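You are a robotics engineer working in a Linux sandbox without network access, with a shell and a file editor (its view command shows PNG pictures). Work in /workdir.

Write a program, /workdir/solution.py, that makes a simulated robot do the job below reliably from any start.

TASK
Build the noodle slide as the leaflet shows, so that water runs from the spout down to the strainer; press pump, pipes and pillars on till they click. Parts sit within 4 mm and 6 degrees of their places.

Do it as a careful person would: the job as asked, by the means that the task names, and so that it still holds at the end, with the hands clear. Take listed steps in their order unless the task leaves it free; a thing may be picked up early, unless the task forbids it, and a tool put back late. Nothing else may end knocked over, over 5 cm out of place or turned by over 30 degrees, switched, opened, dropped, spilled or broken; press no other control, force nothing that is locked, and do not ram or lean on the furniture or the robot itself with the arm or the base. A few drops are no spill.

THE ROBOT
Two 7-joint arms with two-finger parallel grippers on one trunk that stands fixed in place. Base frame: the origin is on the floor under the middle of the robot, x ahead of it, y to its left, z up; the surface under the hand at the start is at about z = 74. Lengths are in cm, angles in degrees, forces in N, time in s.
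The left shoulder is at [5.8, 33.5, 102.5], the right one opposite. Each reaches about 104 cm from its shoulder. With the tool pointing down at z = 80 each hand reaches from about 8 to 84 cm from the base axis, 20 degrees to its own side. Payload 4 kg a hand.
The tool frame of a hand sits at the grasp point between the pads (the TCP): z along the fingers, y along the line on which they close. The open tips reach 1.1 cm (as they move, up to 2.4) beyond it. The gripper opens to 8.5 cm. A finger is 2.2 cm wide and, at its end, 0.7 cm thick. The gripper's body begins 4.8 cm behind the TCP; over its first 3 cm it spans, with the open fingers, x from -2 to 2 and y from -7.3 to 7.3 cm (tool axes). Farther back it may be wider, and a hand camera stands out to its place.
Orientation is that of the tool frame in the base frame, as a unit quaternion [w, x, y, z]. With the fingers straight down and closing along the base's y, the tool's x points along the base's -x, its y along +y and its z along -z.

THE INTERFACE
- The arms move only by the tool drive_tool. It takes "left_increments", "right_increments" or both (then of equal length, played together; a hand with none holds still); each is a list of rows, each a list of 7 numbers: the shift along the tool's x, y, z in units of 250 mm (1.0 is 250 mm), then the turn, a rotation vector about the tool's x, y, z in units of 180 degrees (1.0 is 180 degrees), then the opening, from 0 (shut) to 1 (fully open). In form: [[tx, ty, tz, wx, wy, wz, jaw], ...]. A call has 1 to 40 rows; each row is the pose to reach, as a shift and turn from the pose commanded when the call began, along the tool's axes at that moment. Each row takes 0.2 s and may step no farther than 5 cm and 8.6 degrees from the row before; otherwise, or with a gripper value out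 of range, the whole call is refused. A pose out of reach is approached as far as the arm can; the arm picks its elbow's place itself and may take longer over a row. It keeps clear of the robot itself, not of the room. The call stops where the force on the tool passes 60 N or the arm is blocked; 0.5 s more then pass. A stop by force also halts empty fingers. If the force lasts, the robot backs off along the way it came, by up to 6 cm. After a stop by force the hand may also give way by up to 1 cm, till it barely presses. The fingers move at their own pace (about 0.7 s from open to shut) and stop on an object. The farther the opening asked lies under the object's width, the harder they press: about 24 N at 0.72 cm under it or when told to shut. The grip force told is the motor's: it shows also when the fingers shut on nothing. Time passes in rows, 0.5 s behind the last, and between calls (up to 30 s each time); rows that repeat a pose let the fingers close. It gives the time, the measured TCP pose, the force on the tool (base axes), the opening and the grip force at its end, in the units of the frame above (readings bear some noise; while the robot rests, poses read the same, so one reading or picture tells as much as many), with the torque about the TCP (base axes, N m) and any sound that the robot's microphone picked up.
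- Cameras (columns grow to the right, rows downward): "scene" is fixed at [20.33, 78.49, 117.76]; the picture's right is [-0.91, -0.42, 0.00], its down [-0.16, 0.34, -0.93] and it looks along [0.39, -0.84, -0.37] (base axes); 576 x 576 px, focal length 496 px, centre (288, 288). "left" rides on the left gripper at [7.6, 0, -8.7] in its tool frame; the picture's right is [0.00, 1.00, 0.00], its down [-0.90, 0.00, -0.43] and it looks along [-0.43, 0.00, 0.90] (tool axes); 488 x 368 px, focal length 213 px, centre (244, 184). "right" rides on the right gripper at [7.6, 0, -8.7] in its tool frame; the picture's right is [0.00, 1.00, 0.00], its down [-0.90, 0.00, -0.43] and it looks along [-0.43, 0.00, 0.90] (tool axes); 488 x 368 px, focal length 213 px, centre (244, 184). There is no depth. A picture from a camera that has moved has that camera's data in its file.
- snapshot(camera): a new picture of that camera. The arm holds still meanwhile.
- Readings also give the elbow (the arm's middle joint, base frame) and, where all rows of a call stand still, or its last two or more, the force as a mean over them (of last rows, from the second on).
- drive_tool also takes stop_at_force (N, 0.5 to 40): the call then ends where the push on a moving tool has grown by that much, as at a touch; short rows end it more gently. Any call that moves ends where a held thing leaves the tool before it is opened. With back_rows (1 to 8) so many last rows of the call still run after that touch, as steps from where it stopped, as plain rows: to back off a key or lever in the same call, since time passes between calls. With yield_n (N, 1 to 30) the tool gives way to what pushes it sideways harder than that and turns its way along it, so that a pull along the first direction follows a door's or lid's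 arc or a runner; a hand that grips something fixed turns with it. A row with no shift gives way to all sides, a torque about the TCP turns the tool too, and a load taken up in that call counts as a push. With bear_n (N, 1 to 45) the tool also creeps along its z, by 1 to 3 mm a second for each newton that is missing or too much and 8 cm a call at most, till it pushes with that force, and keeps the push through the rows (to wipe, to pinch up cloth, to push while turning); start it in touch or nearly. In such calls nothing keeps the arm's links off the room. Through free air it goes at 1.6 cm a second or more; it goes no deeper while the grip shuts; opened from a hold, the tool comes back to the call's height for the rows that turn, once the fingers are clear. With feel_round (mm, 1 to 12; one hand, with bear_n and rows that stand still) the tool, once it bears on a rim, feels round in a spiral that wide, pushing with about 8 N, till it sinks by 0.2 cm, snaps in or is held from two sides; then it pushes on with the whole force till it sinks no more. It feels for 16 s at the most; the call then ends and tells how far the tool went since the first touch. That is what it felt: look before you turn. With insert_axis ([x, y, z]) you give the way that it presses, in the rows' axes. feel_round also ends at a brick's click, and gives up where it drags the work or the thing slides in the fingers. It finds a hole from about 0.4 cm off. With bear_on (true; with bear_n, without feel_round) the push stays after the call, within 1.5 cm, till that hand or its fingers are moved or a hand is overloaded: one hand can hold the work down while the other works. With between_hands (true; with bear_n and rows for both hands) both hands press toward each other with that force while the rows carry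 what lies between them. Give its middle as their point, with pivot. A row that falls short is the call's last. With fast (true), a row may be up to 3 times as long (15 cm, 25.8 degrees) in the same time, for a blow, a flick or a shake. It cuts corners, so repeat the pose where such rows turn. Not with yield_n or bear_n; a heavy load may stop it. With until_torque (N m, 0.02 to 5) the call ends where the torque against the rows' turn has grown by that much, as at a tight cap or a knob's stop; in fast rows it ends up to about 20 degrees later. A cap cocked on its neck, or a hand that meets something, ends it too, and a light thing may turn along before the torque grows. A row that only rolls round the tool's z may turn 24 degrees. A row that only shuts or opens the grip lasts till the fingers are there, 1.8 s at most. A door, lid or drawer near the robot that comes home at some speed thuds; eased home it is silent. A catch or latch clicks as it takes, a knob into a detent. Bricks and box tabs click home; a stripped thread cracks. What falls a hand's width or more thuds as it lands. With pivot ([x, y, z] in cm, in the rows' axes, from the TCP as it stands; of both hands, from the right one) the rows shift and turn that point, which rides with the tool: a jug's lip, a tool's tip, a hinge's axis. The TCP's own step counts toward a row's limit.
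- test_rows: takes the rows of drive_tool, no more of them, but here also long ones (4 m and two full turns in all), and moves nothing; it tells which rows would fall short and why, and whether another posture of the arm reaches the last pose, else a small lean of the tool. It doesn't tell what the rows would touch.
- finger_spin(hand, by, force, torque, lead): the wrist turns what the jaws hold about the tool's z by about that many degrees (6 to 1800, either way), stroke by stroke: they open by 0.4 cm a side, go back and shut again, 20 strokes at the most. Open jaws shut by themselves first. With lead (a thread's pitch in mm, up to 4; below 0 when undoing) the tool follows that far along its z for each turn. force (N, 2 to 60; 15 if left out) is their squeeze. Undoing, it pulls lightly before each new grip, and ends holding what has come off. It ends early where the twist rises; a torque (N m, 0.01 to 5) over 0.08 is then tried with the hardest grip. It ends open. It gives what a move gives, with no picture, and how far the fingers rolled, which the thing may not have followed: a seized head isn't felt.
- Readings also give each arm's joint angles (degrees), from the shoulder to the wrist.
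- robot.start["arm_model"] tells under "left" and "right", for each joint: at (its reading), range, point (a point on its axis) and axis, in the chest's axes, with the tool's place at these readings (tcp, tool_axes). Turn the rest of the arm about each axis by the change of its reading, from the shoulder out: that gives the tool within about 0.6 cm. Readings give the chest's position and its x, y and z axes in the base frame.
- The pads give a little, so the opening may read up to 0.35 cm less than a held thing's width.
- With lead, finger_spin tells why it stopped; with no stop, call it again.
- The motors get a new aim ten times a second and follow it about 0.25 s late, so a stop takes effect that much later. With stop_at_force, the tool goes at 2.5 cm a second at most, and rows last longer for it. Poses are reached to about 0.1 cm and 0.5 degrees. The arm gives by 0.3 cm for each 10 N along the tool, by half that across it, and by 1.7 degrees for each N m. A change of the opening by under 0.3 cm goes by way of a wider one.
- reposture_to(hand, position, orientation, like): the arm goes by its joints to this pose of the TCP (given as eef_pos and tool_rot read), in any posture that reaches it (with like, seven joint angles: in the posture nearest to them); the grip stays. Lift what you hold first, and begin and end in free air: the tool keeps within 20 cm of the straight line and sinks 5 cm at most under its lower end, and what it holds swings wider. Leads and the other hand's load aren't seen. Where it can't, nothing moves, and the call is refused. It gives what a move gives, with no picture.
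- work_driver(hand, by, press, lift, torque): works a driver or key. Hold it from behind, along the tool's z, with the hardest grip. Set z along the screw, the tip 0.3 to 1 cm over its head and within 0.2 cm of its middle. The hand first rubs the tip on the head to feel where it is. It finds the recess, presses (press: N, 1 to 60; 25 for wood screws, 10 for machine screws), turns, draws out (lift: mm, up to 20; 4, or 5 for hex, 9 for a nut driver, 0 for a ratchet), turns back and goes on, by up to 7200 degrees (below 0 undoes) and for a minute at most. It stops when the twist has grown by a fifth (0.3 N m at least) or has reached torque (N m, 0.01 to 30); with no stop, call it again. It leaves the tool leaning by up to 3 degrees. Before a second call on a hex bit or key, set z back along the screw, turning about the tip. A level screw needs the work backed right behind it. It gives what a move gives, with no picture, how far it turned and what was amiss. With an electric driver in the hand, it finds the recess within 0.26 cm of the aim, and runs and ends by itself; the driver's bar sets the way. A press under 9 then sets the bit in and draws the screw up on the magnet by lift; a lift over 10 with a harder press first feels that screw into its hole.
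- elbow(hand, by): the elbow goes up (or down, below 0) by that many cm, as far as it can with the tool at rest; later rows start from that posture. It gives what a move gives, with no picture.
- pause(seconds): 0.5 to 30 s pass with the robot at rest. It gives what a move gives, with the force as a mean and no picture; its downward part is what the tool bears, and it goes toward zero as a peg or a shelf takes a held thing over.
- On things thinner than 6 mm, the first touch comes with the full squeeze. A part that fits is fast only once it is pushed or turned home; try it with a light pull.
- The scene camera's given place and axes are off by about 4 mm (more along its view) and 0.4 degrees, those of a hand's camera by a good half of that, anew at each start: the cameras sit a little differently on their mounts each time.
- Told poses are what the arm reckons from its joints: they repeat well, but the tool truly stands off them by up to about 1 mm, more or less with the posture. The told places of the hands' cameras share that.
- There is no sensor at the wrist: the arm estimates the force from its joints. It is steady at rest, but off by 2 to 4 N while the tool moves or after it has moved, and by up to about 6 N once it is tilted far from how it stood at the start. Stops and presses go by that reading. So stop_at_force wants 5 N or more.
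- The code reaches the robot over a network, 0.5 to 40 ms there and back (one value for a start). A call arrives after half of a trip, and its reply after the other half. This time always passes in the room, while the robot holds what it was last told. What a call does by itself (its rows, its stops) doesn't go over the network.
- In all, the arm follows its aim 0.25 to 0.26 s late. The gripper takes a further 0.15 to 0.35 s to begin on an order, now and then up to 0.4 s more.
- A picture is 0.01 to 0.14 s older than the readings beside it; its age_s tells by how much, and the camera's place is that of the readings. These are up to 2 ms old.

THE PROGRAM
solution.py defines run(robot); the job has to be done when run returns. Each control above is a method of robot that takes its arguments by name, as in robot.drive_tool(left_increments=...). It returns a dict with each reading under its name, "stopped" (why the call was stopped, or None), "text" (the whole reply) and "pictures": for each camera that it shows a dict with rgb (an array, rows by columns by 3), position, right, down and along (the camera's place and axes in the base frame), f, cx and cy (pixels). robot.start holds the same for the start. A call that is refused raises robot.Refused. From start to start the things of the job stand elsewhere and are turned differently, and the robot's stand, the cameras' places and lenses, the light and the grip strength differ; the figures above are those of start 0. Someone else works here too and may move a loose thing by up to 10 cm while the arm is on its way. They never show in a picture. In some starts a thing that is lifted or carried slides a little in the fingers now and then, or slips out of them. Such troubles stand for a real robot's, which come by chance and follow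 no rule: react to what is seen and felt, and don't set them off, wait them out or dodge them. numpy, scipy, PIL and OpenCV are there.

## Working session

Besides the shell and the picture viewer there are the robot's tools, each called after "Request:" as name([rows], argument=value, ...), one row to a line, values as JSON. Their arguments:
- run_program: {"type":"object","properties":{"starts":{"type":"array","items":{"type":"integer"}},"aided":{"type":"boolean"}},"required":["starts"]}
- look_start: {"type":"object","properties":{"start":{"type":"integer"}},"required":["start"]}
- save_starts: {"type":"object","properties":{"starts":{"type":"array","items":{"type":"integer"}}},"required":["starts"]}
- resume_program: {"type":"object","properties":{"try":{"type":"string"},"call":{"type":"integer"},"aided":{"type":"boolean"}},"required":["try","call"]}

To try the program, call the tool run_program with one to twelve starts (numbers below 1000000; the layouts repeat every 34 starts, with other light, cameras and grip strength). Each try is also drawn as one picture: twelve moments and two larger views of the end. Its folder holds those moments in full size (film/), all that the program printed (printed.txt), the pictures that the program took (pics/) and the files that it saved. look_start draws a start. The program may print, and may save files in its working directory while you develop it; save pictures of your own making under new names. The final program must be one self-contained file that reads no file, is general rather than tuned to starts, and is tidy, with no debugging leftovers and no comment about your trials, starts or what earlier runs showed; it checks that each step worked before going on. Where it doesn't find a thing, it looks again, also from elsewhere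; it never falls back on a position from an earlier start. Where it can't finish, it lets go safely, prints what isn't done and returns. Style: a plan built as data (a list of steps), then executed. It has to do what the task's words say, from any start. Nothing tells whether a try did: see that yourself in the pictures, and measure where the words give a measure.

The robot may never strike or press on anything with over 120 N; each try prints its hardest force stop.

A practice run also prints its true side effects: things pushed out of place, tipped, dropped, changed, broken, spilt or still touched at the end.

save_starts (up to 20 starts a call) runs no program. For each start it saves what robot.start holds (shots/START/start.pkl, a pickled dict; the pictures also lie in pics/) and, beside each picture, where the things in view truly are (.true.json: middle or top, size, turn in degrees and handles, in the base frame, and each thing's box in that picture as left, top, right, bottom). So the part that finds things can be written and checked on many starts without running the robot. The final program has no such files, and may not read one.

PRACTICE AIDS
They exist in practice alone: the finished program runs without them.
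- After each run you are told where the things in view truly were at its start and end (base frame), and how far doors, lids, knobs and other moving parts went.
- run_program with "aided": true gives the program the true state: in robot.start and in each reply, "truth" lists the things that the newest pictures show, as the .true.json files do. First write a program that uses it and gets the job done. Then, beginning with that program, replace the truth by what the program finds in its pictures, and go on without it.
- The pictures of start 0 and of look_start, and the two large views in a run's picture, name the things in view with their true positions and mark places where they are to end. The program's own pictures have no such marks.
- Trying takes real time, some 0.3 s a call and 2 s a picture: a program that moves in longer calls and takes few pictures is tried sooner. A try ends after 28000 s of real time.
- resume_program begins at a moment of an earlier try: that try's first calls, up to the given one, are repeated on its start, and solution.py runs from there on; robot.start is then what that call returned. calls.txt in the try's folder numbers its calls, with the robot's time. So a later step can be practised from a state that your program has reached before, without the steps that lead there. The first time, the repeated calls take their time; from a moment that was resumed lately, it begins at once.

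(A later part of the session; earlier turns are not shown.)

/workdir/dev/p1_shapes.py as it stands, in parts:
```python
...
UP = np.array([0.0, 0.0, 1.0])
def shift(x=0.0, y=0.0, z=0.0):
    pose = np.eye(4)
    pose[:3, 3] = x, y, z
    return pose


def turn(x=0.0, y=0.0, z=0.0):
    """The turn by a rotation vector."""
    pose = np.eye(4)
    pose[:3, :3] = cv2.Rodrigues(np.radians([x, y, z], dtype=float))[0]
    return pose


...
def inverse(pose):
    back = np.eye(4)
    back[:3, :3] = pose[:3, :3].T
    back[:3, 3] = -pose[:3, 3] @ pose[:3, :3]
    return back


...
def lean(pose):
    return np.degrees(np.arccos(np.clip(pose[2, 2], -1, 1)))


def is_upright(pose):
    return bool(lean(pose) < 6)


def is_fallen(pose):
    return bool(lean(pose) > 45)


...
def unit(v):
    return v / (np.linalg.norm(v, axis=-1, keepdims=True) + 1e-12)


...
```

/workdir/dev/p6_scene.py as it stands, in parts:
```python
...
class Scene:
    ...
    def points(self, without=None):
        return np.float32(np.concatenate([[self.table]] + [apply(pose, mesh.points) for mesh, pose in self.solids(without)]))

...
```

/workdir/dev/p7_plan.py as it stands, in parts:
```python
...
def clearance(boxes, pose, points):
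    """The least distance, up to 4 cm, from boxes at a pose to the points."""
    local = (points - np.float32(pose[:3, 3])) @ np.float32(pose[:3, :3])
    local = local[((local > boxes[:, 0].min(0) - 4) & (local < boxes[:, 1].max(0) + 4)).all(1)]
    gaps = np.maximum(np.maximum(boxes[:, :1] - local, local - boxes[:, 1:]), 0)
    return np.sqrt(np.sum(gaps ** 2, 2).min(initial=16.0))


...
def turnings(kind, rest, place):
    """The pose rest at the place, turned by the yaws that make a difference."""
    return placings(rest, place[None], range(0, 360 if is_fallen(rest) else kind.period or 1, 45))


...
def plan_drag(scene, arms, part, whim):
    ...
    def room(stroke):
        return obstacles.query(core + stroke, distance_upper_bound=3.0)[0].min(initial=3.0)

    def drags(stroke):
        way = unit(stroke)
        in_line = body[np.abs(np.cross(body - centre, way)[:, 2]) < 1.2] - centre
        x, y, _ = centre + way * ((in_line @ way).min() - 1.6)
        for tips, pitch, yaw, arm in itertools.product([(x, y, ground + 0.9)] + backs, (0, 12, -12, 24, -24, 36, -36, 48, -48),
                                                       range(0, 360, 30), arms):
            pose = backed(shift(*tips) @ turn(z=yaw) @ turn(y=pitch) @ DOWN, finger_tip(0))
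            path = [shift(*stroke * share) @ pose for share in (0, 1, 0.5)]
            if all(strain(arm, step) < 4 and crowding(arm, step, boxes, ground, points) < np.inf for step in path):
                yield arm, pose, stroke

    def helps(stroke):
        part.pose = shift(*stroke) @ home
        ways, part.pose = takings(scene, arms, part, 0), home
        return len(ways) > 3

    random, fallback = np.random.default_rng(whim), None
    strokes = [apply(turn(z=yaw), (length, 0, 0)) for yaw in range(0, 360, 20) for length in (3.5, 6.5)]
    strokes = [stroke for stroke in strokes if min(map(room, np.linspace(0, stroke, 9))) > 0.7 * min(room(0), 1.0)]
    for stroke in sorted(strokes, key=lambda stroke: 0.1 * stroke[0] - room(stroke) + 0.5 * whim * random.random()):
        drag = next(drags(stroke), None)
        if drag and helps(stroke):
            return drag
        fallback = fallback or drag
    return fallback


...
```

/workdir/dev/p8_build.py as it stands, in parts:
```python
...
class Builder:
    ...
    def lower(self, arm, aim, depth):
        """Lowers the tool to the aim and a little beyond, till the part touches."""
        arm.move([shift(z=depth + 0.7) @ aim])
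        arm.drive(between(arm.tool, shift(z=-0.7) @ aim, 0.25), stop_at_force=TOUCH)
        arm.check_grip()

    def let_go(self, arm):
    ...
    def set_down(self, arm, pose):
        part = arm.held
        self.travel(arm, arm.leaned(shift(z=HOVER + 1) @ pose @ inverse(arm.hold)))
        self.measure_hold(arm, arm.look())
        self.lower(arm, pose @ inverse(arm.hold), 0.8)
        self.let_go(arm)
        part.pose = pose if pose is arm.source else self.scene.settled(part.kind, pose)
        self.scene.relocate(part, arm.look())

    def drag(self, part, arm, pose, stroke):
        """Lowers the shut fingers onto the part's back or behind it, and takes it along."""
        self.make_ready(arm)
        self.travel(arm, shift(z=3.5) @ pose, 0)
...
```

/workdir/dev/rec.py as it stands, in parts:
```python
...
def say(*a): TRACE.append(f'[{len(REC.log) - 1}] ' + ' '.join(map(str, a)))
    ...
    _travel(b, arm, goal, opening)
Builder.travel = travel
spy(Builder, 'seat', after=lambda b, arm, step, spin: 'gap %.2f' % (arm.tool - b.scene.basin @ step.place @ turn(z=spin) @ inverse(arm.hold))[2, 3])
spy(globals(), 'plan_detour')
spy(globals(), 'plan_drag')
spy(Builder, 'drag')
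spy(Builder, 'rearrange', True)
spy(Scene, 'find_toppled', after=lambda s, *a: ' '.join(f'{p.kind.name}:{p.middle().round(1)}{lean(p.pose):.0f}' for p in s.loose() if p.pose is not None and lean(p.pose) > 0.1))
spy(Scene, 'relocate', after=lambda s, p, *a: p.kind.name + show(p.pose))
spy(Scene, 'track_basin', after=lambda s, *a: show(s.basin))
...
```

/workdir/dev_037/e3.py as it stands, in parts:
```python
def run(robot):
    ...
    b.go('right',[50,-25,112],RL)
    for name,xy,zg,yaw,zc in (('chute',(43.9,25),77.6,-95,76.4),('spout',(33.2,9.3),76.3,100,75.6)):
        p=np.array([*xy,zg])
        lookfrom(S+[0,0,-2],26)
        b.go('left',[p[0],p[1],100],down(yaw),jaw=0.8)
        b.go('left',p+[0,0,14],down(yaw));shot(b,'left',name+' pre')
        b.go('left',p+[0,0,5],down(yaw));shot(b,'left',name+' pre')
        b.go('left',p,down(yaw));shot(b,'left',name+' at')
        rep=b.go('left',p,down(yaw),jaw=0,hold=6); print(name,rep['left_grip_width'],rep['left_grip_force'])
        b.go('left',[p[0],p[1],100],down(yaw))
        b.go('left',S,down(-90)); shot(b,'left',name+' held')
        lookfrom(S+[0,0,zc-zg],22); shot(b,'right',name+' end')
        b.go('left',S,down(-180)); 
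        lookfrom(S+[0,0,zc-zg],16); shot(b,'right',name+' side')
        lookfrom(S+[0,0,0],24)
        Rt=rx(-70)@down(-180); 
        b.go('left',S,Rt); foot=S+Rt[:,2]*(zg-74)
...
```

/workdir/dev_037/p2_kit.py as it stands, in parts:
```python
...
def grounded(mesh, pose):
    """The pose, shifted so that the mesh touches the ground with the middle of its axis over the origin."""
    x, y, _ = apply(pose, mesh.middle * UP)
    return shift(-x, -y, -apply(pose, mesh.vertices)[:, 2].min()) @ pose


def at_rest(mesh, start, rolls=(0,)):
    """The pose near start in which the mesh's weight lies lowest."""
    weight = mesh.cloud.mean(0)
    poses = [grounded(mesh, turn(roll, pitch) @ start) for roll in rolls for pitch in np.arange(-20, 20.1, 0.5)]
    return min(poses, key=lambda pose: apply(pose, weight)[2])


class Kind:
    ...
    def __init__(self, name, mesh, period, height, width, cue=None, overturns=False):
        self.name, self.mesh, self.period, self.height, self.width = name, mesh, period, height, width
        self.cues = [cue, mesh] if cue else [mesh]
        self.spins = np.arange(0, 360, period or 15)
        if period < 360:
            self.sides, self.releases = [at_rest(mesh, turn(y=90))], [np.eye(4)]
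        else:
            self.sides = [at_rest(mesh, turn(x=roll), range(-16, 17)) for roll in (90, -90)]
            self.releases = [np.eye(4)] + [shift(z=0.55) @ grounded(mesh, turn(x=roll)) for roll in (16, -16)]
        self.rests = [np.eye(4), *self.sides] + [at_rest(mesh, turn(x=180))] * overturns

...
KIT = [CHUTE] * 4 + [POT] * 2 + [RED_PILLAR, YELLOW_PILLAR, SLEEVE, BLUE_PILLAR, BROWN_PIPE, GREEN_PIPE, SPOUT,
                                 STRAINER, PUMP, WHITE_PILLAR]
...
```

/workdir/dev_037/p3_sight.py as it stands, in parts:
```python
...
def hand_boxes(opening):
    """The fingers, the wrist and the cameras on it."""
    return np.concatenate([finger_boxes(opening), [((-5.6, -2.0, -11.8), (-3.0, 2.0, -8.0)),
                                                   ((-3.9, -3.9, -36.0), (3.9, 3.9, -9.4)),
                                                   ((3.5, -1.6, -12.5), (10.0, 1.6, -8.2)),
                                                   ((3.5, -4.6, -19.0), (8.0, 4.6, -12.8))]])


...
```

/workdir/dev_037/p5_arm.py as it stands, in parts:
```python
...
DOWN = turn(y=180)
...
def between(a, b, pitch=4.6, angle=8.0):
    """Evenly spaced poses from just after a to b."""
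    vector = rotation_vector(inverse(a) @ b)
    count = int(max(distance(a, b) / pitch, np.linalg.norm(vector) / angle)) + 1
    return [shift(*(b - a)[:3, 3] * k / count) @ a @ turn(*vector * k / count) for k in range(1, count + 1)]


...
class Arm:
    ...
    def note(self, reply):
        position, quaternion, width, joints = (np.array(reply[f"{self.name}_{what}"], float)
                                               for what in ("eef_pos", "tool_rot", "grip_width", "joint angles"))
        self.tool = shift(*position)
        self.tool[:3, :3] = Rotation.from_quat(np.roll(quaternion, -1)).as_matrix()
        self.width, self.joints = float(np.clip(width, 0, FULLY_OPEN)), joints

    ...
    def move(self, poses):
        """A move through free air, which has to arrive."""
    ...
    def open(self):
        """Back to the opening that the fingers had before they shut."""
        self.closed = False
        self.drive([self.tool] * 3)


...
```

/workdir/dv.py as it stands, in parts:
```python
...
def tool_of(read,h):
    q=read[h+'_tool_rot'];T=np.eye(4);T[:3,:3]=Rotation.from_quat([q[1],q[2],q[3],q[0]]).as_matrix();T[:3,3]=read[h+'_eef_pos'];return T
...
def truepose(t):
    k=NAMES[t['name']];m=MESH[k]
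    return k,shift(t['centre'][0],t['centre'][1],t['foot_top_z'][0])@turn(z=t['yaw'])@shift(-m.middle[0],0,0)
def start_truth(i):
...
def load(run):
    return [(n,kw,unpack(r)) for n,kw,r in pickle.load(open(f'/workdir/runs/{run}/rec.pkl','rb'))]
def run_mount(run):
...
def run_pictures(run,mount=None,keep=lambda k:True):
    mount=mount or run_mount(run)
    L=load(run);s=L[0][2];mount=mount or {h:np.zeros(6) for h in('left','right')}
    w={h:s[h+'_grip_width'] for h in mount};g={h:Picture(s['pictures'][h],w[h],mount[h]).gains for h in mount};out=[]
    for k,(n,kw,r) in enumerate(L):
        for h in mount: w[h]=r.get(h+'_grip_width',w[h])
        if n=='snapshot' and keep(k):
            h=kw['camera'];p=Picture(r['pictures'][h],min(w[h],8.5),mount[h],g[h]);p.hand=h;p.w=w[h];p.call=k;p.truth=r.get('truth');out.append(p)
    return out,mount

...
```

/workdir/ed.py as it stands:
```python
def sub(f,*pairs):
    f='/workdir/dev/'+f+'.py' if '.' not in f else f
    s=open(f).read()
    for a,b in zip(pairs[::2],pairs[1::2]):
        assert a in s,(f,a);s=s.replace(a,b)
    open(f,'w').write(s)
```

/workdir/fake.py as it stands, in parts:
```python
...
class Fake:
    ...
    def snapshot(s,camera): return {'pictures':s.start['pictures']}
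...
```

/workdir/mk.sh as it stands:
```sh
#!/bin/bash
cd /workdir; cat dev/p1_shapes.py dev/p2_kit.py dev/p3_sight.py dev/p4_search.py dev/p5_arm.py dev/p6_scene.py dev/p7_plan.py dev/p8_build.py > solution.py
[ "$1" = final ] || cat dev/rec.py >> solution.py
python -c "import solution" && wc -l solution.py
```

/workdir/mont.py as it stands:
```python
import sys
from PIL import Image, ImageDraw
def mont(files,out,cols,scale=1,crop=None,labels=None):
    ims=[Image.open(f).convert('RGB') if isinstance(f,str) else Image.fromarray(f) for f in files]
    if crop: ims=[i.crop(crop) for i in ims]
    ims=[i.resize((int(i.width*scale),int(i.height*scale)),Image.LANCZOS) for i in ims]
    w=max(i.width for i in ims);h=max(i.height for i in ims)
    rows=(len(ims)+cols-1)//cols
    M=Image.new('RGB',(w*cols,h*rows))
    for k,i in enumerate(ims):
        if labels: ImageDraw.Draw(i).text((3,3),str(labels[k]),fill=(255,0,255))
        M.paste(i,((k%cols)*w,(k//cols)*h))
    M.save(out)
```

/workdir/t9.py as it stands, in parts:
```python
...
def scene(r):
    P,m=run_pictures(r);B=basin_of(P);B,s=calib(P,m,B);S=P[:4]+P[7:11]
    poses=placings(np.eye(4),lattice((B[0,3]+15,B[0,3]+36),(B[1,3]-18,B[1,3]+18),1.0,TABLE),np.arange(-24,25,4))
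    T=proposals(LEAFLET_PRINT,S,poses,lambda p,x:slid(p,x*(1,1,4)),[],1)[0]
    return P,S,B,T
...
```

```bash
cd /workdir && awk -F'[][]' '$2>=426 && $2<=446 || $2>=464 && $2<=484' runs/040_start140/trace.txt | cut -c1-180; python - <<'E'
from dv import *
run='040_start140'
L=pickle.load(open(f'runs/{run}/rec.pkl','rb'))
for c in list(range(430,447))+list(range(468,484))+list(range(656,675)):
    n,kw,r=L[c]
    if n!='snapshot': last=r;continue
    T=tool_of(last,'left')
    for t in r.get('truth') or []:
        if 'chute' in t['name'] and np.linalg.norm(np.subtract(t['centre'][:2],T[:2,3]))<6: print(c,t['centre'],t['yaw'],t['tilt'],t['foot_top_z'],'tool',T[:3,3].round(1),'tilt %.0f'%lean(T@DOWN),last['left_grip_width'])
E
```

```text
[426]     track_basin -> True <[61.54 -3.13 74.  ] yaw0.3 lean0.0> 
[426]     misfit -> ((0.29 0.38 <[69.98 -4.72 82.24] yaw90.2 lean0.1>) 0.30)  
[426]     fit_part ->   37s
[426] attempt  set a chute on the yellow pillar 0
[426] rearrange  (chute chute) 0
[426]     plan_detour -> (T(6.3 left chute <[61.64 25.86 75.4 ] yaw84.6 lean78.0> tilt72 o5.4 [0.   2.33 0.86] 0 0) <[68.7  25.86 74.94] yaw0.0 lean16.0>)  4s
[426] pick  T(6.3 left chute <[61.64 25.86 75.4 ] yaw84.6 lean78.0> tilt72 o5.4 [0.   2.33 0.86] 0 0)
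[431]     relocate ->  chute<[61.85 26.02 75.4 ] yaw84.6 lean78.0> 
[433]       {'stop_at_force': 9.0} -> [62.15, 25.93, 77.84] F[0.5, -0.1, 1.9] w5.45  
[437]     pick ->  w3.99 hold <[ 0.16 -0.06 -0.03] yaw-0.2 lean0.2> 14s
[441]     check_hold -> ([ 0.01  0.03  0.01 -0.35 -2.47 -0.22] 0.44)
[443]       {'stop_at_force': 8.0} -> [68.53, 27.84, 76.11] F[-1.4, 0.8, 5.6] w3.99  
[446]     relocate ->  chute<[69.08 24.53 74.  ] yaw-1.8 lean0.0> 
[446]     set_down ->   14s
[446] look_again 
[464]     track_basin -> True <[61.52 -3.03 74.  ] yaw0.2 lean0.0> 
[464]     misfit -> ((0.30 0.34 <[69.93 -4.57 81.98] yaw89.7 lean1.1>) 0.24)  6s
[464]     misfit -> ((0.29 0.32 <[63.03  5.56 78.  ] yaw-179.5 lean0.8>) 0.32)  7s
[464]     misfit -> ((0.22 0.32 <[64.95 -3.41 74.77] yaw0.2 lean0.3>) 0.21)  5s
[464]     misfit -> ((0.28 0.33 <[59.45 -5.47 74.58] yaw0.2 lean1.1>) 0.38)  4s
[464]     misfit -> ((0.26 0.36 <[52.3   6.42 74.7 ] yaw0.2 lean0.6>) 0.28)  4s
[464]     find_parts ->  chute:[69.1 26.1] chute:[47.6 36.2] brown pipe:[ 63.7 -39.5] spout:[45.1 15.7] 55s
[464]     find_toppled ->  chute:[68.9 23.8 75.9]78 chute:[49.9 36.4 75.9]78 30s
[464] attempt  set a chute on the yellow pillar 0
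[464] rearrange  (chute chute) 0
[464]     plan_detour -> (T(6.5 left chute <[69.06 26.13 75.4 ] yaw-1.4 lean78.0> tilt72 o5.4 [0.   2.33 0.86] 0 0) <[68.7  25.86 74.94] yaw0.0 lean16.0>)  6s
[464] pick  T(6.5 left chute <[69.06 26.13 75.4 ] yaw-1.4 lean78.0> tilt72 o5.4 [0.   2.33 0.86] 0 0)
[468]     relocate ->  chute<[69.16 26.21 75.4 ] yaw-1.2 lean78.0> 
[470]       {'stop_at_force': 9.0} -> [69.19, 25.86, 77.8] F[-0.7, 0.4, 1.0] w5.41  
[474]     pick ->  w3.99 hold <[ 0.08 -0.11  0.14] yaw-0.5 lean0.3> 28s
[478]     check_hold -> ([-0.02  0.02  0.03 -0.31 -2.46 -0.01] 0.44)
[480]       {'stop_at_force': 8.0} -> [68.6, 28.0, 76.11] F[-1.2, 0.5, 2.0] w3.99 stopped in row 9 (left hand): the force on the tool changed by as much 
[483]     relocate ->  chuteNone 
[483]     set_down ->   14s
[483] look_again 
431 [64.0, 25.5, 75.9] 84.0 79 [73.1, 78.6] tool [62.7 25.4 84.8] tilt 6 5.45
435 [64.0, 25.5, 75.9] 84.0 79 [73.1, 78.6] tool [62.2 25.9 77.9] tilt 6 5.45
437 [64.0, 25.6, 75.9] 84.0 79 [73.1, 78.6] tool [62.2 25.9 77.9] tilt 6 3.99
441 [68.5, 25.2, 80.1] 0.0 17 [77.2, 83.1] tool [68.6 27.9 79.5] tilt 56 3.99
472 [69.0, 23.8, 75.9] -3.0 79 [73.1, 78.6] tool [69.1 25.9 78. ] tilt 6 5.41
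474 [69.0, 23.8, 75.9] -2.0 79 [73.1, 78.6] tool [69.1 25.9 77.9] tilt 6 3.99
478 [68.5, 25.2, 80.1] -1.0 17 [77.1, 83.0] tool [68.6 28.  79.3] tilt 56 3.99
657 [68.8, 24.3, 75.9] -5.0 79 [73.1, 78.6] tool [68.8 25.6 84.8] tilt 6 5.41
661 [68.8, 24.3, 75.9] -5.0 79 [73.1, 78.6] tool [69.  26.2 77.9] tilt 6 5.41
663 [68.8, 24.3, 75.9] -5.0 79 [73.1, 78.6] tool [69.  26.2 77.9] tilt 6 3.99
667 [68.7, 25.3, 80.0] 0.0 17 [77.0, 83.0] tool [68.8 28.  79.3] tilt 56 3.99
```

```bash
cd /workdir && cp solution.py sol_dev_backup.py && cat > mkt.sh <<'E'
#!/bin/bash
# small test program: library + the given body
cd /workdir; cat dev/p1_shapes.py dev/p2_kit.py dev/p3_sight.py dev/p5_arm.py > solution.py
cat >> solution.py <<'F'

np.set_printoptions(precision=2, suppress=True, linewidth=200)
def mkarm(robot,name,opening,closed):
    a=Arm.__new__(Arm);a.robot=robot;a.name=name;a.side=1 if name=='left' else -1;a.shoulder=np.array([5.8,33.5*a.side,102.5]);a.opening=opening;a.closed=closed;a.heard='';a.held=None
    a.note(robot.pause(seconds=0.5));return a
def see(a,word,tag=''):
    r=a.robot.snapshot(camera='scene') if tag.startswith('S') else a.robot.snapshot(camera=a.name)
    for t in r.get('truth') or []:
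        if word in t['name'] and np.linalg.norm(np.subtract(t['centre'][:2],a.tool[:2,3]))<12: print(tag,t['centre'],t['yaw'],t['tilt'],t['foot_top_z'],'tool',a.tool[:3,3],a.width)
F
cat $1 >> solution.py
E
chmod +x mkt.sh; cat > dev/e7.py <<'E'
def run(robot):
    a=mkarm(robot,'left',5.45,True);see(a,'chute','held')
    a.open();see(a,'chute','opened')
    for k in range(4):
        a.move([a.tool@shift(z=-.7)]);see(a,'chute','back')
E
./mkt.sh dev/e7.py
```

```text
(no output)
```

Request:
resume_program(try="040_start140", call=443, aided=true)

```text
start 140: the program ran to its end; ended at 808 s after 12 calls; force stops 0; side effects: ns chute is still touched; picture: runs/041_start140/film.png
truly, at the start (base frame, cm): green chute middle [51.7, 22.8, 76.4], turned -85.0 degrees; green chute middle [58.6, 25.4, 76.4], turned 90.0 degrees; green chute middle [65.9, 28.0, 76.4], turned 89.0 degrees; green chute middle [81.6, 20.9, 76.4], turned -10.0 degrees; blue filter sleeve middle [43.1, -40.7, 75.4], turned -161.0 degrees; water spout middle [44.6, 18.1, 75.6], turned 103.0 degrees; noodle strainer middle [50.9, -25.3, 76.0], turned -67.0 degrees; red relish pot middle [83.3, -37.5, 76.0], turned 7.0 degrees; red relish pot middle [52.1, -51.5, 76.0], turned 138.0 degrees; red pillar middle [65.6, -31.0, 82.4], turned -70.0 degrees; yellow pillar middle [66.8, -24.3, 80.4], turned -160.0 degrees; blue pillar middle [67.6, -47.7, 78.4], turned -33.0 degrees; white pillar middle [53.1, -38.2, 76.4], turned 162.0 degrees; little white pump middle [73.1, -31.4, 76.4], turned -160.0 degrees; long green pipe middle [69.0, -39.8, 79.9], turned -85.0 degrees; short brown pipe middle [63.6, -39.5, 78.3], turned 118.0 degrees
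truly, at the end (base frame, cm): green chute middle [49.9, 36.4, 75.9], turned -81.0 degrees; green chute middle [69.0, 26.7, 76.7], turned -3.0 degrees; green chute middle [63.2, 5.5, 80.4], turned -180.0 degrees; green chute middle [70.0, -4.7, 84.4], turned 90.0 degrees; blue filter sleeve middle [56.9, 1.4, 76.0], turned -125.0 degrees; water spout middle [44.6, 18.1, 75.6], turned 103.0 degrees; noodle strainer middle [52.3, 6.5, 76.6], turned 160.0 degrees; red relish pot middle [64.9, -3.4, 76.6], turned 28.0 degrees; red relish pot middle [59.3, -5.6, 76.6], turned -144.0 degrees; red pillar middle [52.9, -1.4, 83.0], turned -90.0 degrees; yellow pillar middle [59.8, -11.5, 81.0], turned -90.0 degrees; blue pillar middle [69.9, -4.6, 79.0], turned 0.0 degrees; white pillar middle [63.0, 5.5, 77.0], turned -180.0 degrees; little white pump middle [56.9, 1.5, 77.0], turned -120.0 degrees; long green pipe middle [56.9, 1.5, 83.9], turned -52.0 degrees; short brown pipe middle [63.6, -39.5, 78.3], turned 118.0 degrees
held [68.5, 25.2, 76.9] 0.0 14 [74.0, 79.8] tool [68.53 27.81 76.1 ] 3.99
opened [68.8, 25.4, 76.7] -4.0 11 [73.5, 79.8] tool [68.53 27.81 76.09] 5.51
back [68.8, 25.8, 76.6] -3.0 8 [73.6, 79.7] tool [68.52 28.46 76.14] 5.51
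back [68.7, 26.2, 76.7] -3.0 13 [73.4, 80.0] tool [68.48 29.06 76.5 ] 5.51
back [68.8, 26.5, 76.8] -3.0 21 [73.3, 80.3] tool [68.52 29.67 76.87] 5.51
back [69.0, 26.7, 76.7] -3.0 22 [73.7, 79.8] tool [68.5  30.2  77.25] 5.51
```

```bash
cd /workdir && cat > dev/e7.py <<'E'
def run(robot):
    a=mkarm(robot,'left',5.45,True)
    a.open();see(a,'chute','opened')
    way=-unit(a.tool[:3,2]*(1,1,0));T=a.tool
    for k in range(1,6):
        a.move([shift(*way*k*.9+(0,0,.1))@T]);see(a,'chute','back')
    a.move([a.tool@shift(z=-5)]);see(a,'chute','end')
E
./mkt.sh dev/e7.py
```

```text
(no output)
```

Request:
resume_program(try="040_start140", call=443, aided=true)

```text
start 140: the program ran to its end; ended at 810 s after 15 calls; force stops 0; side effects: none; picture: runs/042_start140/film.png
truly, at the start (base frame, cm): green chute middle [51.7, 22.8, 76.4], turned -85.0 degrees; green chute middle [58.6, 25.4, 76.4], turned 90.0 degrees; green chute middle [65.9, 28.0, 76.4], turned 89.0 degrees; green chute middle [81.6, 20.9, 76.4], turned -10.0 degrees; blue filter sleeve middle [43.1, -40.7, 75.4], turned -161.0 degrees; water spout middle [44.6, 18.1, 75.6], turned 103.0 degrees; noodle strainer middle [50.9, -25.3, 76.0], turned -67.0 degrees; red relish pot middle [83.3, -37.5, 76.0], turned 7.0 degrees; red relish pot middle [52.1, -51.5, 76.0], turned 138.0 degrees; red pillar middle [65.6, -31.0, 82.4], turned -70.0 degrees; yellow pillar middle [66.8, -24.3, 80.4], turned -160.0 degrees; blue pillar middle [67.6, -47.7, 78.4], turned -33.0 degrees; white pillar middle [53.1, -38.2, 76.4], turned 162.0 degrees; little white pump middle [73.1, -31.4, 76.4], turned -160.0 degrees; long green pipe middle [69.0, -39.8, 79.9], turned -85.0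 degrees; short brown pipe middle [63.6, -39.5, 78.3], turned 118.0 degrees
truly, at the end (base frame, cm): green chute middle [49.9, 36.4, 75.9], turned -81.0 degrees; green chute middle [68.9, 27.7, 76.4], turned -4.0 degrees; green chute middle [63.2, 5.5, 80.4], turned -180.0 degrees; green chute middle [70.0, -4.7, 84.4], turned 90.0 degrees; blue filter sleeve middle [56.9, 1.4, 76.0], turned -125.0 degrees; water spout middle [44.6, 18.1, 75.6], turned 103.0 degrees; noodle strainer middle [52.3, 6.5, 76.6], turned 160.0 degrees; red relish pot middle [64.9, -3.4, 76.6], turned 28.0 degrees; red relish pot middle [59.3, -5.6, 76.6], turned -144.0 degrees; red pillar middle [52.9, -1.4, 83.0], turned -90.0 degrees; yellow pillar middle [59.8, -11.5, 81.0], turned -90.0 degrees; blue pillar middle [69.9, -4.6, 79.0], turned 0.0 degrees; white pillar middle [63.0, 5.5, 77.0], turned -180.0 degrees; little white pump middle [56.9, 1.5, 77.0], turned -120.0 degrees; long green pipe middle [56.9, 1.5, 83.9], turned -52.0 degrees; short brown pipe middle [63.6, -39.5, 78.3], turned 118.0 degrees
opened [68.8, 25.4, 76.7] -4.0 11 [73.5, 79.8] tool [68.53 27.81 76.09] 5.51
back [68.8, 26.1, 76.6] -3.0 5 [73.6, 79.5] tool [68.54 28.69 75.99] 5.51
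back [68.8, 26.8, 76.5] -3.0 2 [73.7, 79.2] tool [68.5  29.71 76.02] 5.51
back [68.7, 27.2, 76.5] -3.0 3 [73.7, 79.3] tool [68.41 30.42 76.24] 5.51
back [68.9, 27.7, 76.4] -4.0 0 [74.0, 78.8] tool [68.54 31.39 76.16] 5.51
back [68.9, 27.7, 76.4] -4.0 0 [74.0, 78.8] tool [68.51 32.36 76.18] 5.51
end [68.9, 27.7, 76.4] -4.0 0 [74.0, 78.8] tool [68.4  36.61 78.73] 5.51
```

```bash
cd /workdir && grep -E "TEST DROP|left the tool|find_toppled|plan_detour|plan_drag|rearrange  |!! (attempt|look)|thud" runs/040_start140/trace.txt | cut -c1-200 | awk '/spout slipped/{f=1} f' | head -12; python - <<'E'
from dv import *
for run in ('040_start140','040_start141'):
    L=pickle.load(open(f'runs/{run}/rec.pkl','rb'));last=None;out=[]
    for c,(n,kw,r) in enumerate(L):
        for t in r.get('truth') or []:
            if 'spout' in t['name']:
                v=(t['centre'],t['tilt'])
                if v!=last: out.append((c,v))
                last=v
    print(run,out[:8])
E
```

```text
[874]    !! attempt the spout slipped out of the fingers
[894]     find_toppled ->  spout:[54.7  6.9 76.3]80 37s
[894] rearrange  (spout) 0
[894]     plan_detour ->   
[894] rearrange  (chute) 0
[894]     plan_detour -> (T(2.2 left chute <[53.05 -1.4  90.  ] yaw-89.8 lean0.0> tilt0 o5.9 [2.   0.   3.56] 0 0) <[44.7 25.2 74. ] yaw0.0 lean0.0>)  16s
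[932]     find_toppled ->  spout:[55.3  7.5 77.9]78 40s
[932] rearrange  (spout) 0
[932]     plan_detour ->   5s
[932] rearrange  (chute) 0
[932]     plan_detour -> (T(0.8 left chute <[ 59.96 -11.54  86.  ] yaw0.1 lean0.0> tilt6 o5.9 [0.  0.  3.7] 0 0) <[68.7 25.2 74. ] yaw0.0 lean0.0>)  9s
[969]     find_toppled ->  spout:[54.9  7.7 77.9]78 73s
040_start140 [(0, ([44.6, 18.1, 75.6], 0)), (872, ([44.7, 18.1, 75.6], 0)), (874, ([19.2, 25.2, 2.1], 79)), (875, ([19.3, 38.3, 1.1], 90))]
040_start141 [(0, ([39.2, 33.3, 75.6], 0)), (563, ([39.2, 33.2, 98.7], 0)), (564, ([14.7, 39.8, 6.8], 58)), (565, ([10.2, 40.1, 1.6], 0))]
```

```bash
cd /workdir && python - <<'E'
from ed import *
sub('p2_kit','''            self.sides, self.releases = [at_rest(mesh, turn(y=90))], [np.eye(4)]
''','''            tipping = np.degrees(np.arctan2(mesh.vertices[mesh.vertices[:, 2] == 0, 0].max(), mesh.cloud[:, 2].mean()))
            self.sides, self.releases = [at_rest(mesh, turn(y=90))], [np.eye(4), grounded(mesh, turn(y=0.55 * tipping))]
''')
sub('p7_plan',"range(0, 360 if is_fallen(rest) else kind.period or 1, 45))","range(0, (kind.period or 1) if is_upright(rest) else 360, 45))",
'''    def drags(stroke):
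        way = unit(stroke)
        in_line = body[np.abs(np.cross(body - centre, way)[:, 2]) < 1.2] - centre
        x, y, _ = centre + way * ((in_line @ way).min() - 1.6)
        for tips, pitch, yaw, arm in itertools.product([(x, y, ground + 0.9)] + backs, (0, 12, -12, 24, -24, 36, -36, 48, -48),
                                                       range(0, 360, 30), arms):
''','''    def behind(stroke):
        way = unit(stroke)
        in_line = body[np.abs(np.cross(body - centre, way)[:, 2]) < 1.2] - centre
        x, y, _ = centre + way * ((in_line @ way).min() - 1.6)
        return [(x, y, ground + 0.9)]

    def drags(stroke, touches):
        for tips, pitch, yaw, arm in itertools.product(touches, (0, 12, -12, 24, -24, 36, -36, 48, -48), range(0, 360, 30), arms):
''','''    for stroke in sorted(strokes, key=lambda stroke: 0.1 * stroke[0] - room(stroke) + 0.5 * whim * random.random()):
        drag = next(drags(stroke), None)
''','''    strokes.sort(key=lambda stroke: 0.1 * stroke[0] - room(stroke) + 0.5 * whim * random.random())
    for stroke, touches in [(stroke, behind(stroke)) for stroke in strokes] + [(stroke, backs) for stroke in strokes]:
        drag = next(drags(stroke, touches), None)
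''')
sub('p8_build','''        self.lower(arm, pose @ inverse(arm.hold), 0.8)
        self.let_go(arm)
''','''        self.lower(arm, pose @ inverse(arm.hold), 0.8)
        # A part that is stood up may come to rest on the slanting fingers; drawn out level, they don't lift it.
        aside = shift(*-4.5 * unit(arm.tool[:3, 2] * (1, 1, 0)) + 0.1 * UP) @ arm.tool
        if lean(arm.tool @ DOWN) > 45 and clearance(hand_boxes(arm.opening), aside, self.scene.points(part)) > 0.3:
            arm.open()
            arm.move(between(arm.tool, aside, 0.6))
        self.let_go(arm)
''')
E
python - <<'E'
from dv import *
print({k.name:[round(lean(r)) for r in k.releases] for k in set(KIT)})
E
(timeout 550 python t65.py 3 6,6,0,7,1,3 0 3 6 > o1.txt 2>&1 &  timeout 550 python t65.py 4 6,5,8,9,14 11 12 15 > o2.txt 2>&1; wait); cat o1.txt o2.txt
```

```text
{'spout': [0, 16, 16], 'white pillar': [0, 21], 'red pillar': [0, 7], 'red pot': [0, 28], 'brown pipe': [0, 10], 'chute': [0, 16, 16], 'strainer': [0, 31], 'blue pillar': [0, 13], 'pump': [0, 22], 'green pipe': [0, 7], 'yellow pillar': [0, 9], 'blue sleeve': [0, 32]}
0 6B:U14 |6B:U14 |0B:U9 |7B:L6 U7 |1B:U4 |3i:L12 U5  57
3 6:L12 U7 |6:L12 U7 |0:U13 |7:L7 U6 |1:U10 (23s)|3:U3  76
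6 6:L8 U6 |6:L8 U6 |0B:U4 |7:U6 |1:U13 |3i:L17 U6 (22s) 63
11 6B:U13 |5:U5 |8B:L6 U5 |9:U11 |14:U5  45
12 6:L7 U8 (26s)|5:U6 |8:L6 U6 |9:U5 |14B:off U0 off U2 off U0 U7 [11][12][13](44s) 84
15 6B:D[-1  6] L15 U6 (29s)|5:L6 U6 (23s)|8:L9 U5 |9:U5 |14:L8 U7 (21s) 93
```

```bash
cd /workdir && python chk.py 040 | grep -E "^040" | cut -c1-200; python - <<'E'
from ed import *
sub('rec',"Builder.travel = travel\n","""Builder.travel = travel
_attempt = Builder.attempt
T0 = time.process_time()
def attempt(b, step, whim):
    if whim >= 3 or time.process_time() - T0 > 1100: say('GIVEN UP BY THE TEST'); print('cut short by the test'); raise SystemExit
    _attempt(b, step, whim)
Builder.attempt = attempt
""")
E
./mk.sh
```

```text
040_start136 too few fast parts feels 0 minq 0.29
040_start137 OK worst 0.10cm 0.1deg basin yaw -0.1 feels 1 minq 0.2
040_start138 too few fast parts feels 0 minq 0.25
040_start139 OK worst 0.18cm 0.6deg basin yaw -0.4 feels 2 minq 0.26
040_start140 ['chute d5.42 y1 t20', 'chute d12.96 y91 t20', 'chute d21.24 y0 t0', 'chute d22.18 y89 t20', 'brown pipe d15.03 y0 t95', 'spout d110.53 y105 t90'] worst 0.14cm 0.0deg basin yaw 0.0 feels 
040_start141 ['chute d5.99 y8 t4', 'chute d10.72 y98 t4', 'chute d19.96 y172 t4', 'chute d21.52 y82 t4', 'spout d110.51 y48 t0'] worst 0.11cm 0.0deg basin yaw 0.0 feels 6 minq 0.19
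040_start142 OK worst 0.11cm 0.8deg basin yaw -0.2 feels 0 minq 0.17
040_start143 OK worst 0.13cm 0.5deg basin yaw 0.5 feels 2 minq 0.1
1874 solution.py
```

Request:
run_program(starts=[144,145,146,147,148,149], aided=true)

```text
start 144: the program ran to its end; ended at 837 s after 471 calls; force stops 0; side effects: none; picture: runs/043_start144/film.png
truly, at the start (base frame, cm): green chute middle [46.8, 23.6, 76.4], turned -94.0 degrees; green chute middle [54.2, 19.8, 76.4], turned 94.0 degrees; green chute middle [61.1, 21.8, 76.4], turned -93.0 degrees; green chute middle [79.5, 27.6, 76.4], turned 65.0 degrees; blue filter sleeve middle [67.0, -51.7, 75.4], turned -42.0 degrees; water spout middle [38.5, 28.9, 75.6], turned 124.0 degrees; noodle strainer middle [47.0, -32.9, 76.0], turned 31.0 degrees; red relish pot middle [52.6, -45.8, 76.0], turned -128.0 degrees; red relish pot middle [44.0, -46.4, 76.0], turned 85.0 degrees; red pillar middle [37.7, -31.0, 82.4], turned 125.0 degrees; yellow pillar middle [78.3, -47.2, 80.4], turned -136.0 degrees; blue pillar middle [75.2, -11.8, 78.4], turned 160.0 degrees; white pillar middle [36.1, -40.4, 76.4], turned -59.0 degrees; little white pump middle [75.3, -32.7, 76.4], turned 123.0 degrees; long green pipe middle [61.9, -41.5, 79.9], turned -97.0 degrees; short brown pipe middle [64.1, -32.9, 78.3], turned 161.0 degrees
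truly, at the end (base frame, cm): green chute middle [64.9, -9.9, 84.4], turned 91.0 degrees; green chute middle [47.8, -6.7, 92.4], turned -89.0 degrees; green chute middle [54.7, -16.8, 88.4], turned 1.0 degrees; green chute middle [57.9, 0.3, 80.4], turned -179.0 degrees; blue filter sleeve middle [51.8, -3.8, 76.0], turned 12.0 degrees; water spout middle [50.1, -2.2, 97.2], turned 138.0 degrees; noodle strainer middle [47.1, 1.1, 76.6], turned -7.0 degrees; red relish pot middle [59.8, -8.6, 76.6], turned -81.0 degrees; red relish pot middle [54.2, -10.8, 76.6], turned 168.0 degrees; red pillar middle [47.8, -6.7, 83.0], turned 91.0 degrees; yellow pillar middle [54.8, -16.8, 81.0], turned -90.0 degrees; blue pillar middle [64.9, -9.8, 79.0], turned -179.0 degrees; white pillar middle [57.9, 0.2, 77.0], turned 1.0 degrees; little white pump middle [51.8, -3.8, 77.0], turned 132.0 degrees; long green pipe middle [51.8, -3.8, 83.9], turned -56.0 degrees; short brown pipe middle [51.8, -3.8, 92.7], turned 167.0 degrees
set a red pot into the near ring: the red pot slipped out of the fingers
set the strainer into the large ring: the strainer slipped out of the fingers
press the white pillar onto the white peg: the white pillar slipped out of the fingers

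start 145: the program ran to its end; ended at 1074 s after 585 calls; force stops 0; side effects: none; picture: runs/043_start145/film.png
truly, at the start (base frame, cm): green chute middle [43.7, 35.1, 76.4], turned 77.0 degrees; green chute middle [52.9, 35.5, 76.4], turned 93.0 degrees; green chute middle [61.5, 38.0, 76.4], turned -86.0 degrees; green chute middle [81.8, 40.2, 76.4], turned -10.0 degrees; blue filter sleeve middle [41.8, -39.9, 75.4], turned -136.0 degrees; water spout middle [36.8, 10.5, 75.6], turned 98.0 degrees; noodle strainer middle [51.5, -19.1, 76.0], turned -4.0 degrees; red relish pot middle [36.5, -4.6, 76.0], turned -17.0 degrees; red relish pot middle [62.1, -14.0, 76.0], turned -106.0 degrees; red pillar middle [75.0, -25.2, 82.4], turned 92.0 degrees; yellow pillar middle [52.0, -27.8, 80.4], turned -26.0 degrees; blue pillar middle [72.2, -15.5, 78.4], turned -26.0 degrees; white pillar middle [79.5, -17.3, 76.4], turned 61.0 degrees; little white pump middle [41.9, -30.8, 76.4], turned -104.0 degrees; long green pipe middle [60.9, -21.5, 79.9], turned -123.0 degrees; short brown pipe middle [62.5, -31.5, 78.3], turned 124.0 degrees
truly, at the end (base frame, cm): green chute middle [64.9, 5.2, 84.4], turned 90.0 degrees; green chute middle [48.0, 8.7, 92.4], turned -90.0 degrees; green chute middle [58.2, 15.5, 80.4], turned 180.0 degrees; green chute middle [54.8, -1.6, 88.4], turned 0.0 degrees; blue filter sleeve middle [52.0, 11.5, 76.0], turned -86.0 degrees; water spout middle [50.3, 13.1, 97.2], turned 135.0 degrees; noodle strainer middle [47.4, 16.5, 76.6], turned -1.0 degrees; red relish pot middle [54.3, 4.4, 76.6], turned 1.0 degrees; red relish pot middle [59.9, 6.5, 76.6], turned -105.0 degrees; red pillar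 middle [48.0, 8.6, 83.0], turned 90.0 degrees; yellow pillar middle [54.8, -1.6, 81.0], turned -1.0 degrees; blue pillar middle [65.0, 5.3, 79.0], turned 0.0 degrees; white pillar middle [58.1, 15.4, 77.0], turned 0.0 degrees; little white pump middle [52.0, 11.4, 77.0], turned -99.0 degrees; long green pipe middle [52.0, 11.4, 83.9], turned -82.0 degrees; short brown pipe middle [52.0, 11.4, 92.7], turned 117.0 degrees
press the green pipe onto the pump: the green pipe slipped out of the fingers
set a chute on the white pillar: the chute slipped out of the fingers
set the spout on the brown pipe, over the top chute: the spout slipped out of the fingers
set the spout on the brown pipe, over the top chute: the spout doesn't go on

start 146: the program ran to its end; ended at 1708 s after 815 calls; force stops 0; side effects: none; picture: runs/043_start146/film.png
truly, at the start (base frame, cm): green chute middle [39.2, 34.7, 76.4], turned 113.0 degrees; green chute middle [49.8, 26.0, 76.4], turned 90.0 degrees; green chute middle [57.2, 28.2, 76.4], turned -84.0 degrees; green chute middle [71.8, 34.3, 76.4], turned -30.0 degrees; blue filter sleeve middle [37.3, -46.7, 75.4], turned -114.0 degrees; water spout middle [30.9, 1.0, 75.6], turned 157.0 degrees; noodle strainer middle [48.7, -24.2, 76.0], turned 166.0 degrees; red relish pot middle [58.2, -49.9, 76.0], turned -157.0 degrees; red relish pot middle [37.1, -38.4, 76.0], turned -49.0 degrees; red pillar middle [62.4, -30.1, 82.4], turned -60.0 degrees; yellow pillar middle [52.3, -32.6, 80.4], turned 18.0 degrees; blue pillar middle [33.1, -26.9, 78.4], turned -53.0 degrees; white pillar middle [70.7, -34.6, 76.4], turned -7.0 degrees; little white pump middle [31.9, -7.3, 76.4], turned -101.0 degrees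; long green pipe middle [63.1, -39.1, 79.9], turned -122.0 degrees; short brown pipe middle [75.9, -39.1, 78.3], turned 15.0 degrees
truly, at the end (base frame, cm): green chute middle [53.4, 4.9, 80.4], turned 178.0 degrees; green chute middle [58.4, 24.9, 76.4], turned -1.0 degrees; green chute middle [34.5, 21.9, 76.4], turned 0.0 degrees; green chute middle [34.4, -29.1, 76.4], turned 0.0 degrees; blue filter sleeve middle [47.2, 1.0, 76.0], turned -36.0 degrees; water spout middle [32.6, 22.1, 78.1], turned 175.0 degrees; noodle strainer middle [42.5, 6.0, 76.6], turned 68.0 degrees; red relish pot middle [49.4, -6.2, 76.6], turned -62.0 degrees; red relish pot middle [55.0, -4.1, 76.6], turned -2.0 degrees; red pillar middle [43.1, -1.9, 83.0], turned -91.0 degrees; yellow pillar middle [49.9, -12.1, 81.0], turned 89.0 degrees; blue pillar middle [60.0, -5.3, 79.0], turned 89.0 degrees; white pillar middle [53.3, 4.9, 77.0], turned -2.0 degrees; little white pump middle [47.1, 1.0, 77.0], turned -59.0 degrees; long green pipe middle [47.2, 1.0, 83.9], turned -58.0 degrees; short brown pipe middle [46.3, -3.8, 75.7], turned 105.0 degrees
set a red pot into the near ring: the red pot slipped out of the fingers
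press the blue pillar onto the blue peg: the blue pillar slipped out of the fingers
set the spout on the brown pipe, over the top chute: the spout slipped out of the fingers
set the spout on the brown pipe, over the top chute: no grip on the spout was within reach
set a chute on the white pillar: no grip on the chute was within reach
set a chute on the white pillar: no grip on the chute was within reach
set a chute on the white pillar: no grip on the chute was within reach
set a chute on the white pillar: the chute doesn't go on
set a chute on the white pillar: the chute doesn't go on
set a chute on the white pillar: the chute isn't where it was
cut short by the test

start 147: the program ran to its end; ended at 1328 s after 688 calls; force stops 0; side effects: none; picture: runs/043_start147/film.png
truly, at the start (base frame, cm): green chute middle [40.4, 33.8, 76.4], turned -83.0 degrees; green chute middle [49.6, 39.0, 76.4], turned 88.0 degrees; green chute middle [56.2, 35.2, 76.4], turned -91.0 degrees; green chute middle [65.7, 35.1, 76.4], turned 103.0 degrees; blue filter sleeve middle [33.1, -24.3, 75.4], turned -17.0 degrees; water spout middle [31.9, 40.4, 75.6], turned 74.0 degrees; noodle strainer middle [65.4, -24.4, 76.0], turned -165.0 degrees; red relish pot middle [38.0, -39.7, 76.0], turned -111.0 degrees; red relish pot middle [62.9, -34.8, 76.0], turned 129.0 degrees; red pillar middle [46.4, -14.5, 82.4], turned 27.0 degrees; yellow pillar middle [70.1, 4.7, 80.4], turned -30.0 degrees; blue pillar middle [54.0, -34.4, 78.4], turned -171.0 degrees; white pillar middle [39.8, -26.8, 76.4], turned -166.0 degrees; little white pump middle [49.9, -22.3, 76.4], turned 99.0 degrees; long green pipe middle [55.7, -20.4, 79.9], turned -102.0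 degrees; short brown pipe middle [53.0, -41.2, 78.3], turned -58.0 degrees
truly, at the end (base frame, cm): green chute middle [60.0, 5.3, 84.4], turned 90.0 degrees; green chute middle [42.9, 8.6, 92.4], turned -90.0 degrees; green chute middle [49.8, -1.6, 88.4], turned 0.0 degrees; green chute middle [53.2, 15.5, 80.4], turned -177.0 degrees; blue filter sleeve middle [47.0, 11.5, 76.0], turned 14.0 degrees; water spout middle [45.3, 13.1, 97.2], turned 136.0 degrees; noodle strainer middle [42.3, 16.4, 76.6], turned -42.0 degrees; red relish pot middle [54.9, 6.5, 76.6], turned -57.0 degrees; red relish pot middle [49.3, 4.4, 76.6], turned -176.0 degrees; red pillar middle [43.0, 8.6, 83.0], turned 90.0 degrees; yellow pillar middle [49.9, -1.5, 81.0], turned -1.0 degrees; blue pillar middle [60.0, 5.4, 79.0], turned 0.0 degrees; white pillar middle [53.1, 15.5, 77.0], turned -89.0 degrees; little white pump middle [47.0, 11.5, 77.0], turned 26.0 degrees; long green pipe middle [47.0, 11.5, 83.9], turned -74.0 degrees; short brown pipe middle [47.0, 11.5, 92.7], turned 121.0 degrees
press the white pillar onto the white peg: the white pillar isn't where it was
press the blue pillar onto the blue peg: the blue pillar slipped out of the fingers
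set a chute on the red pillar: the chute slipped out of the fingers
press the brown pipe onto the green pipe: the brown pipe slipped out of the fingers

start 148: the program ran to its end; ended at 1155 s after 613 calls; force stops 0; side effects: none; picture: runs/043_start148/film.png
truly, at the start (base frame, cm): green chute middle [34.1, 30.8, 76.4], turned 100.0 degrees; green chute middle [46.3, 18.6, 76.4], turned 90.0 degrees; green chute middle [58.0, 24.4, 76.4], turned -57.0 degrees; green chute middle [75.3, 23.0, 76.4], turned 137.0 degrees; blue filter sleeve middle [38.1, -55.0, 75.4], turned -65.0 degrees; water spout middle [36.5, 15.3, 75.6], turned -126.0 degrees; noodle strainer middle [52.5, -32.6, 76.0], turned -121.0 degrees; red relish pot middle [70.3, -47.1, 76.0], turned 108.0 degrees; red relish pot middle [32.5, -17.7, 76.0], turned 173.0 degrees; red pillar middle [40.4, -46.2, 82.4], turned 115.0 degrees; yellow pillar middle [63.1, -33.4, 80.4], turned -163.0 degrees; blue pillar middle [80.8, -40.5, 78.4], turned 154.0 degrees; white pillar middle [67.3, -39.7, 76.4], turned -173.0 degrees; little white pump middle [33.7, -31.5, 76.4], turned -93.0 degrees; long green pipe middle [55.4, -47.0, 79.9], turned -53.0 degrees; short brown pipe middle [68.3, -27.6, 78.3], turned 16.0 degrees
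truly, at the end (base frame, cm): green chute middle [49.7, -16.5, 88.4], turned -1.0 degrees; green chute middle [53.1, 0.5, 80.4], turned 180.0 degrees; green chute middle [43.0, -6.3, 92.4], turned -90.0 degrees; green chute middle [60.0, -9.7, 84.4], turned 90.0 degrees; blue filter sleeve middle [46.9, -3.5, 76.0], turned 2.0 degrees; water spout middle [45.3, -1.8, 97.2], turned 135.0 degrees; noodle strainer middle [42.3, 1.5, 76.6], turned 175.0 degrees; red relish pot middle [54.9, -8.3, 76.6], turned 155.0 degrees; red relish pot middle [49.3, -10.6, 76.6], turned 160.0 degrees; red pillar middle [42.9, -6.4, 83.0], turned 90.0 degrees; yellow pillar middle [49.8, -16.5, 81.0], turned 180.0 degrees; blue pillar middle [59.9, -9.6, 79.0], turned 90.0 degrees; white pillar middle [53.0, 0.5, 77.0], turned -180.0 degrees; little white pump middle [46.9, -3.5, 77.0], turned -119.0 degrees; long green pipe middle [46.9, -3.5, 83.9], turned -15.0 degrees; short brown pipe middle [46.9, -3.5, 92.7], turned 9.0 degrees
press the white pillar onto the white peg: the white pillar isn't where it was
press the yellow pillar onto the yellow peg: the yellow pillar slipped out of the fingers
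set a chute on the blue pillar: the chute slipped out of the fingers
set a chute on the yellow pillar: the chute slipped out of the fingers
set the spout on the brown pipe, over the top chute: the spout slipped out of the fingers

start 149: the program ran to its end; ended at 974 s after 541 calls; force stops 0; side effects: none; picture: runs/043_start149/film.png
truly, at the start (base frame, cm): green chute middle [41.0, 37.5, 76.4], turned -93.0 degrees; green chute middle [49.5, 38.9, 76.4], turned 96.0 degrees; green chute middle [59.1, 34.2, 76.4], turned -87.0 degrees; green chute middle [71.0, 40.1, 76.4], turned -72.0 degrees; blue filter sleeve middle [32.0, -4.2, 75.4], turned -59.0 degrees; water spout middle [29.7, 27.7, 75.6], turned -107.0 degrees; noodle strainer middle [75.6, -31.6, 76.0], turned -111.0 degrees; red relish pot middle [66.6, -22.1, 76.0], turned 87.0 degrees; red relish pot middle [32.2, -15.0, 76.0], turned 131.0 degrees; red pillar middle [51.4, -14.1, 82.4], turned -59.0 degrees; yellow pillar middle [70.5, -8.7, 80.4], turned 121.0 degrees; blue pillar middle [48.7, -28.0, 78.4], turned -126.0 degrees; white pillar middle [37.7, -42.3, 76.4], turned -8.0 degrees; little white pump middle [40.6, -14.4, 76.4], turned -51.0 degrees; long green pipe middle [55.2, -32.5, 79.9], turned -59.0 degrees; short brown pipe middle [57.2, -38.8, 78.3], turned 4.0 degrees
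truly, at the end (base frame, cm): green chute middle [42.9, 8.6, 92.4], turned -90.0 degrees; green chute middle [53.1, 15.5, 80.4], turned -180.0 degrees; green chute middle [59.9, 5.2, 84.4], turned 90.0 degrees; green chute middle [49.7, -1.6, 88.4], turned 0.0 degrees; blue filter sleeve middle [46.9, 11.5, 76.0], turned -36.0 degrees; water spout middle [45.2, 13.1, 97.2], turned 135.0 degrees; noodle strainer middle [42.3, 16.4, 76.6], turned 28.0 degrees; red relish pot middle [54.9, 6.6, 76.6], turned 109.0 degrees; red relish pot middle [49.3, 4.4, 76.6], turned 162.0 degrees; red pillar middle [42.9, 8.6, 83.0], turned 0.0 degrees; yellow pillar middle [49.8, -1.6, 81.0], turned 90.0 degrees; blue pillar middle [59.9, 5.3, 79.0], turned -90.0 degrees; white pillar middle [53.0, 15.4, 77.0], turned 90.0 degrees; little white pump middle [46.9, 11.5, 77.0], turned -20.0 degrees; long green pipe middle [46.9, 11.5, 83.9], turned 45.0 degrees; short brown pipe middle [46.9, 11.5, 92.7], turned 11.0 degrees
slip the blue sleeve over the pump: the blue sleeve slipped out of the fingers
press the green pipe onto the pump: the green pipe slipped out of the fingers
press the white pillar onto the white peg: the white pillar isn't where it was
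set a chute on the white pillar: the chute slipped out of the fingers
```

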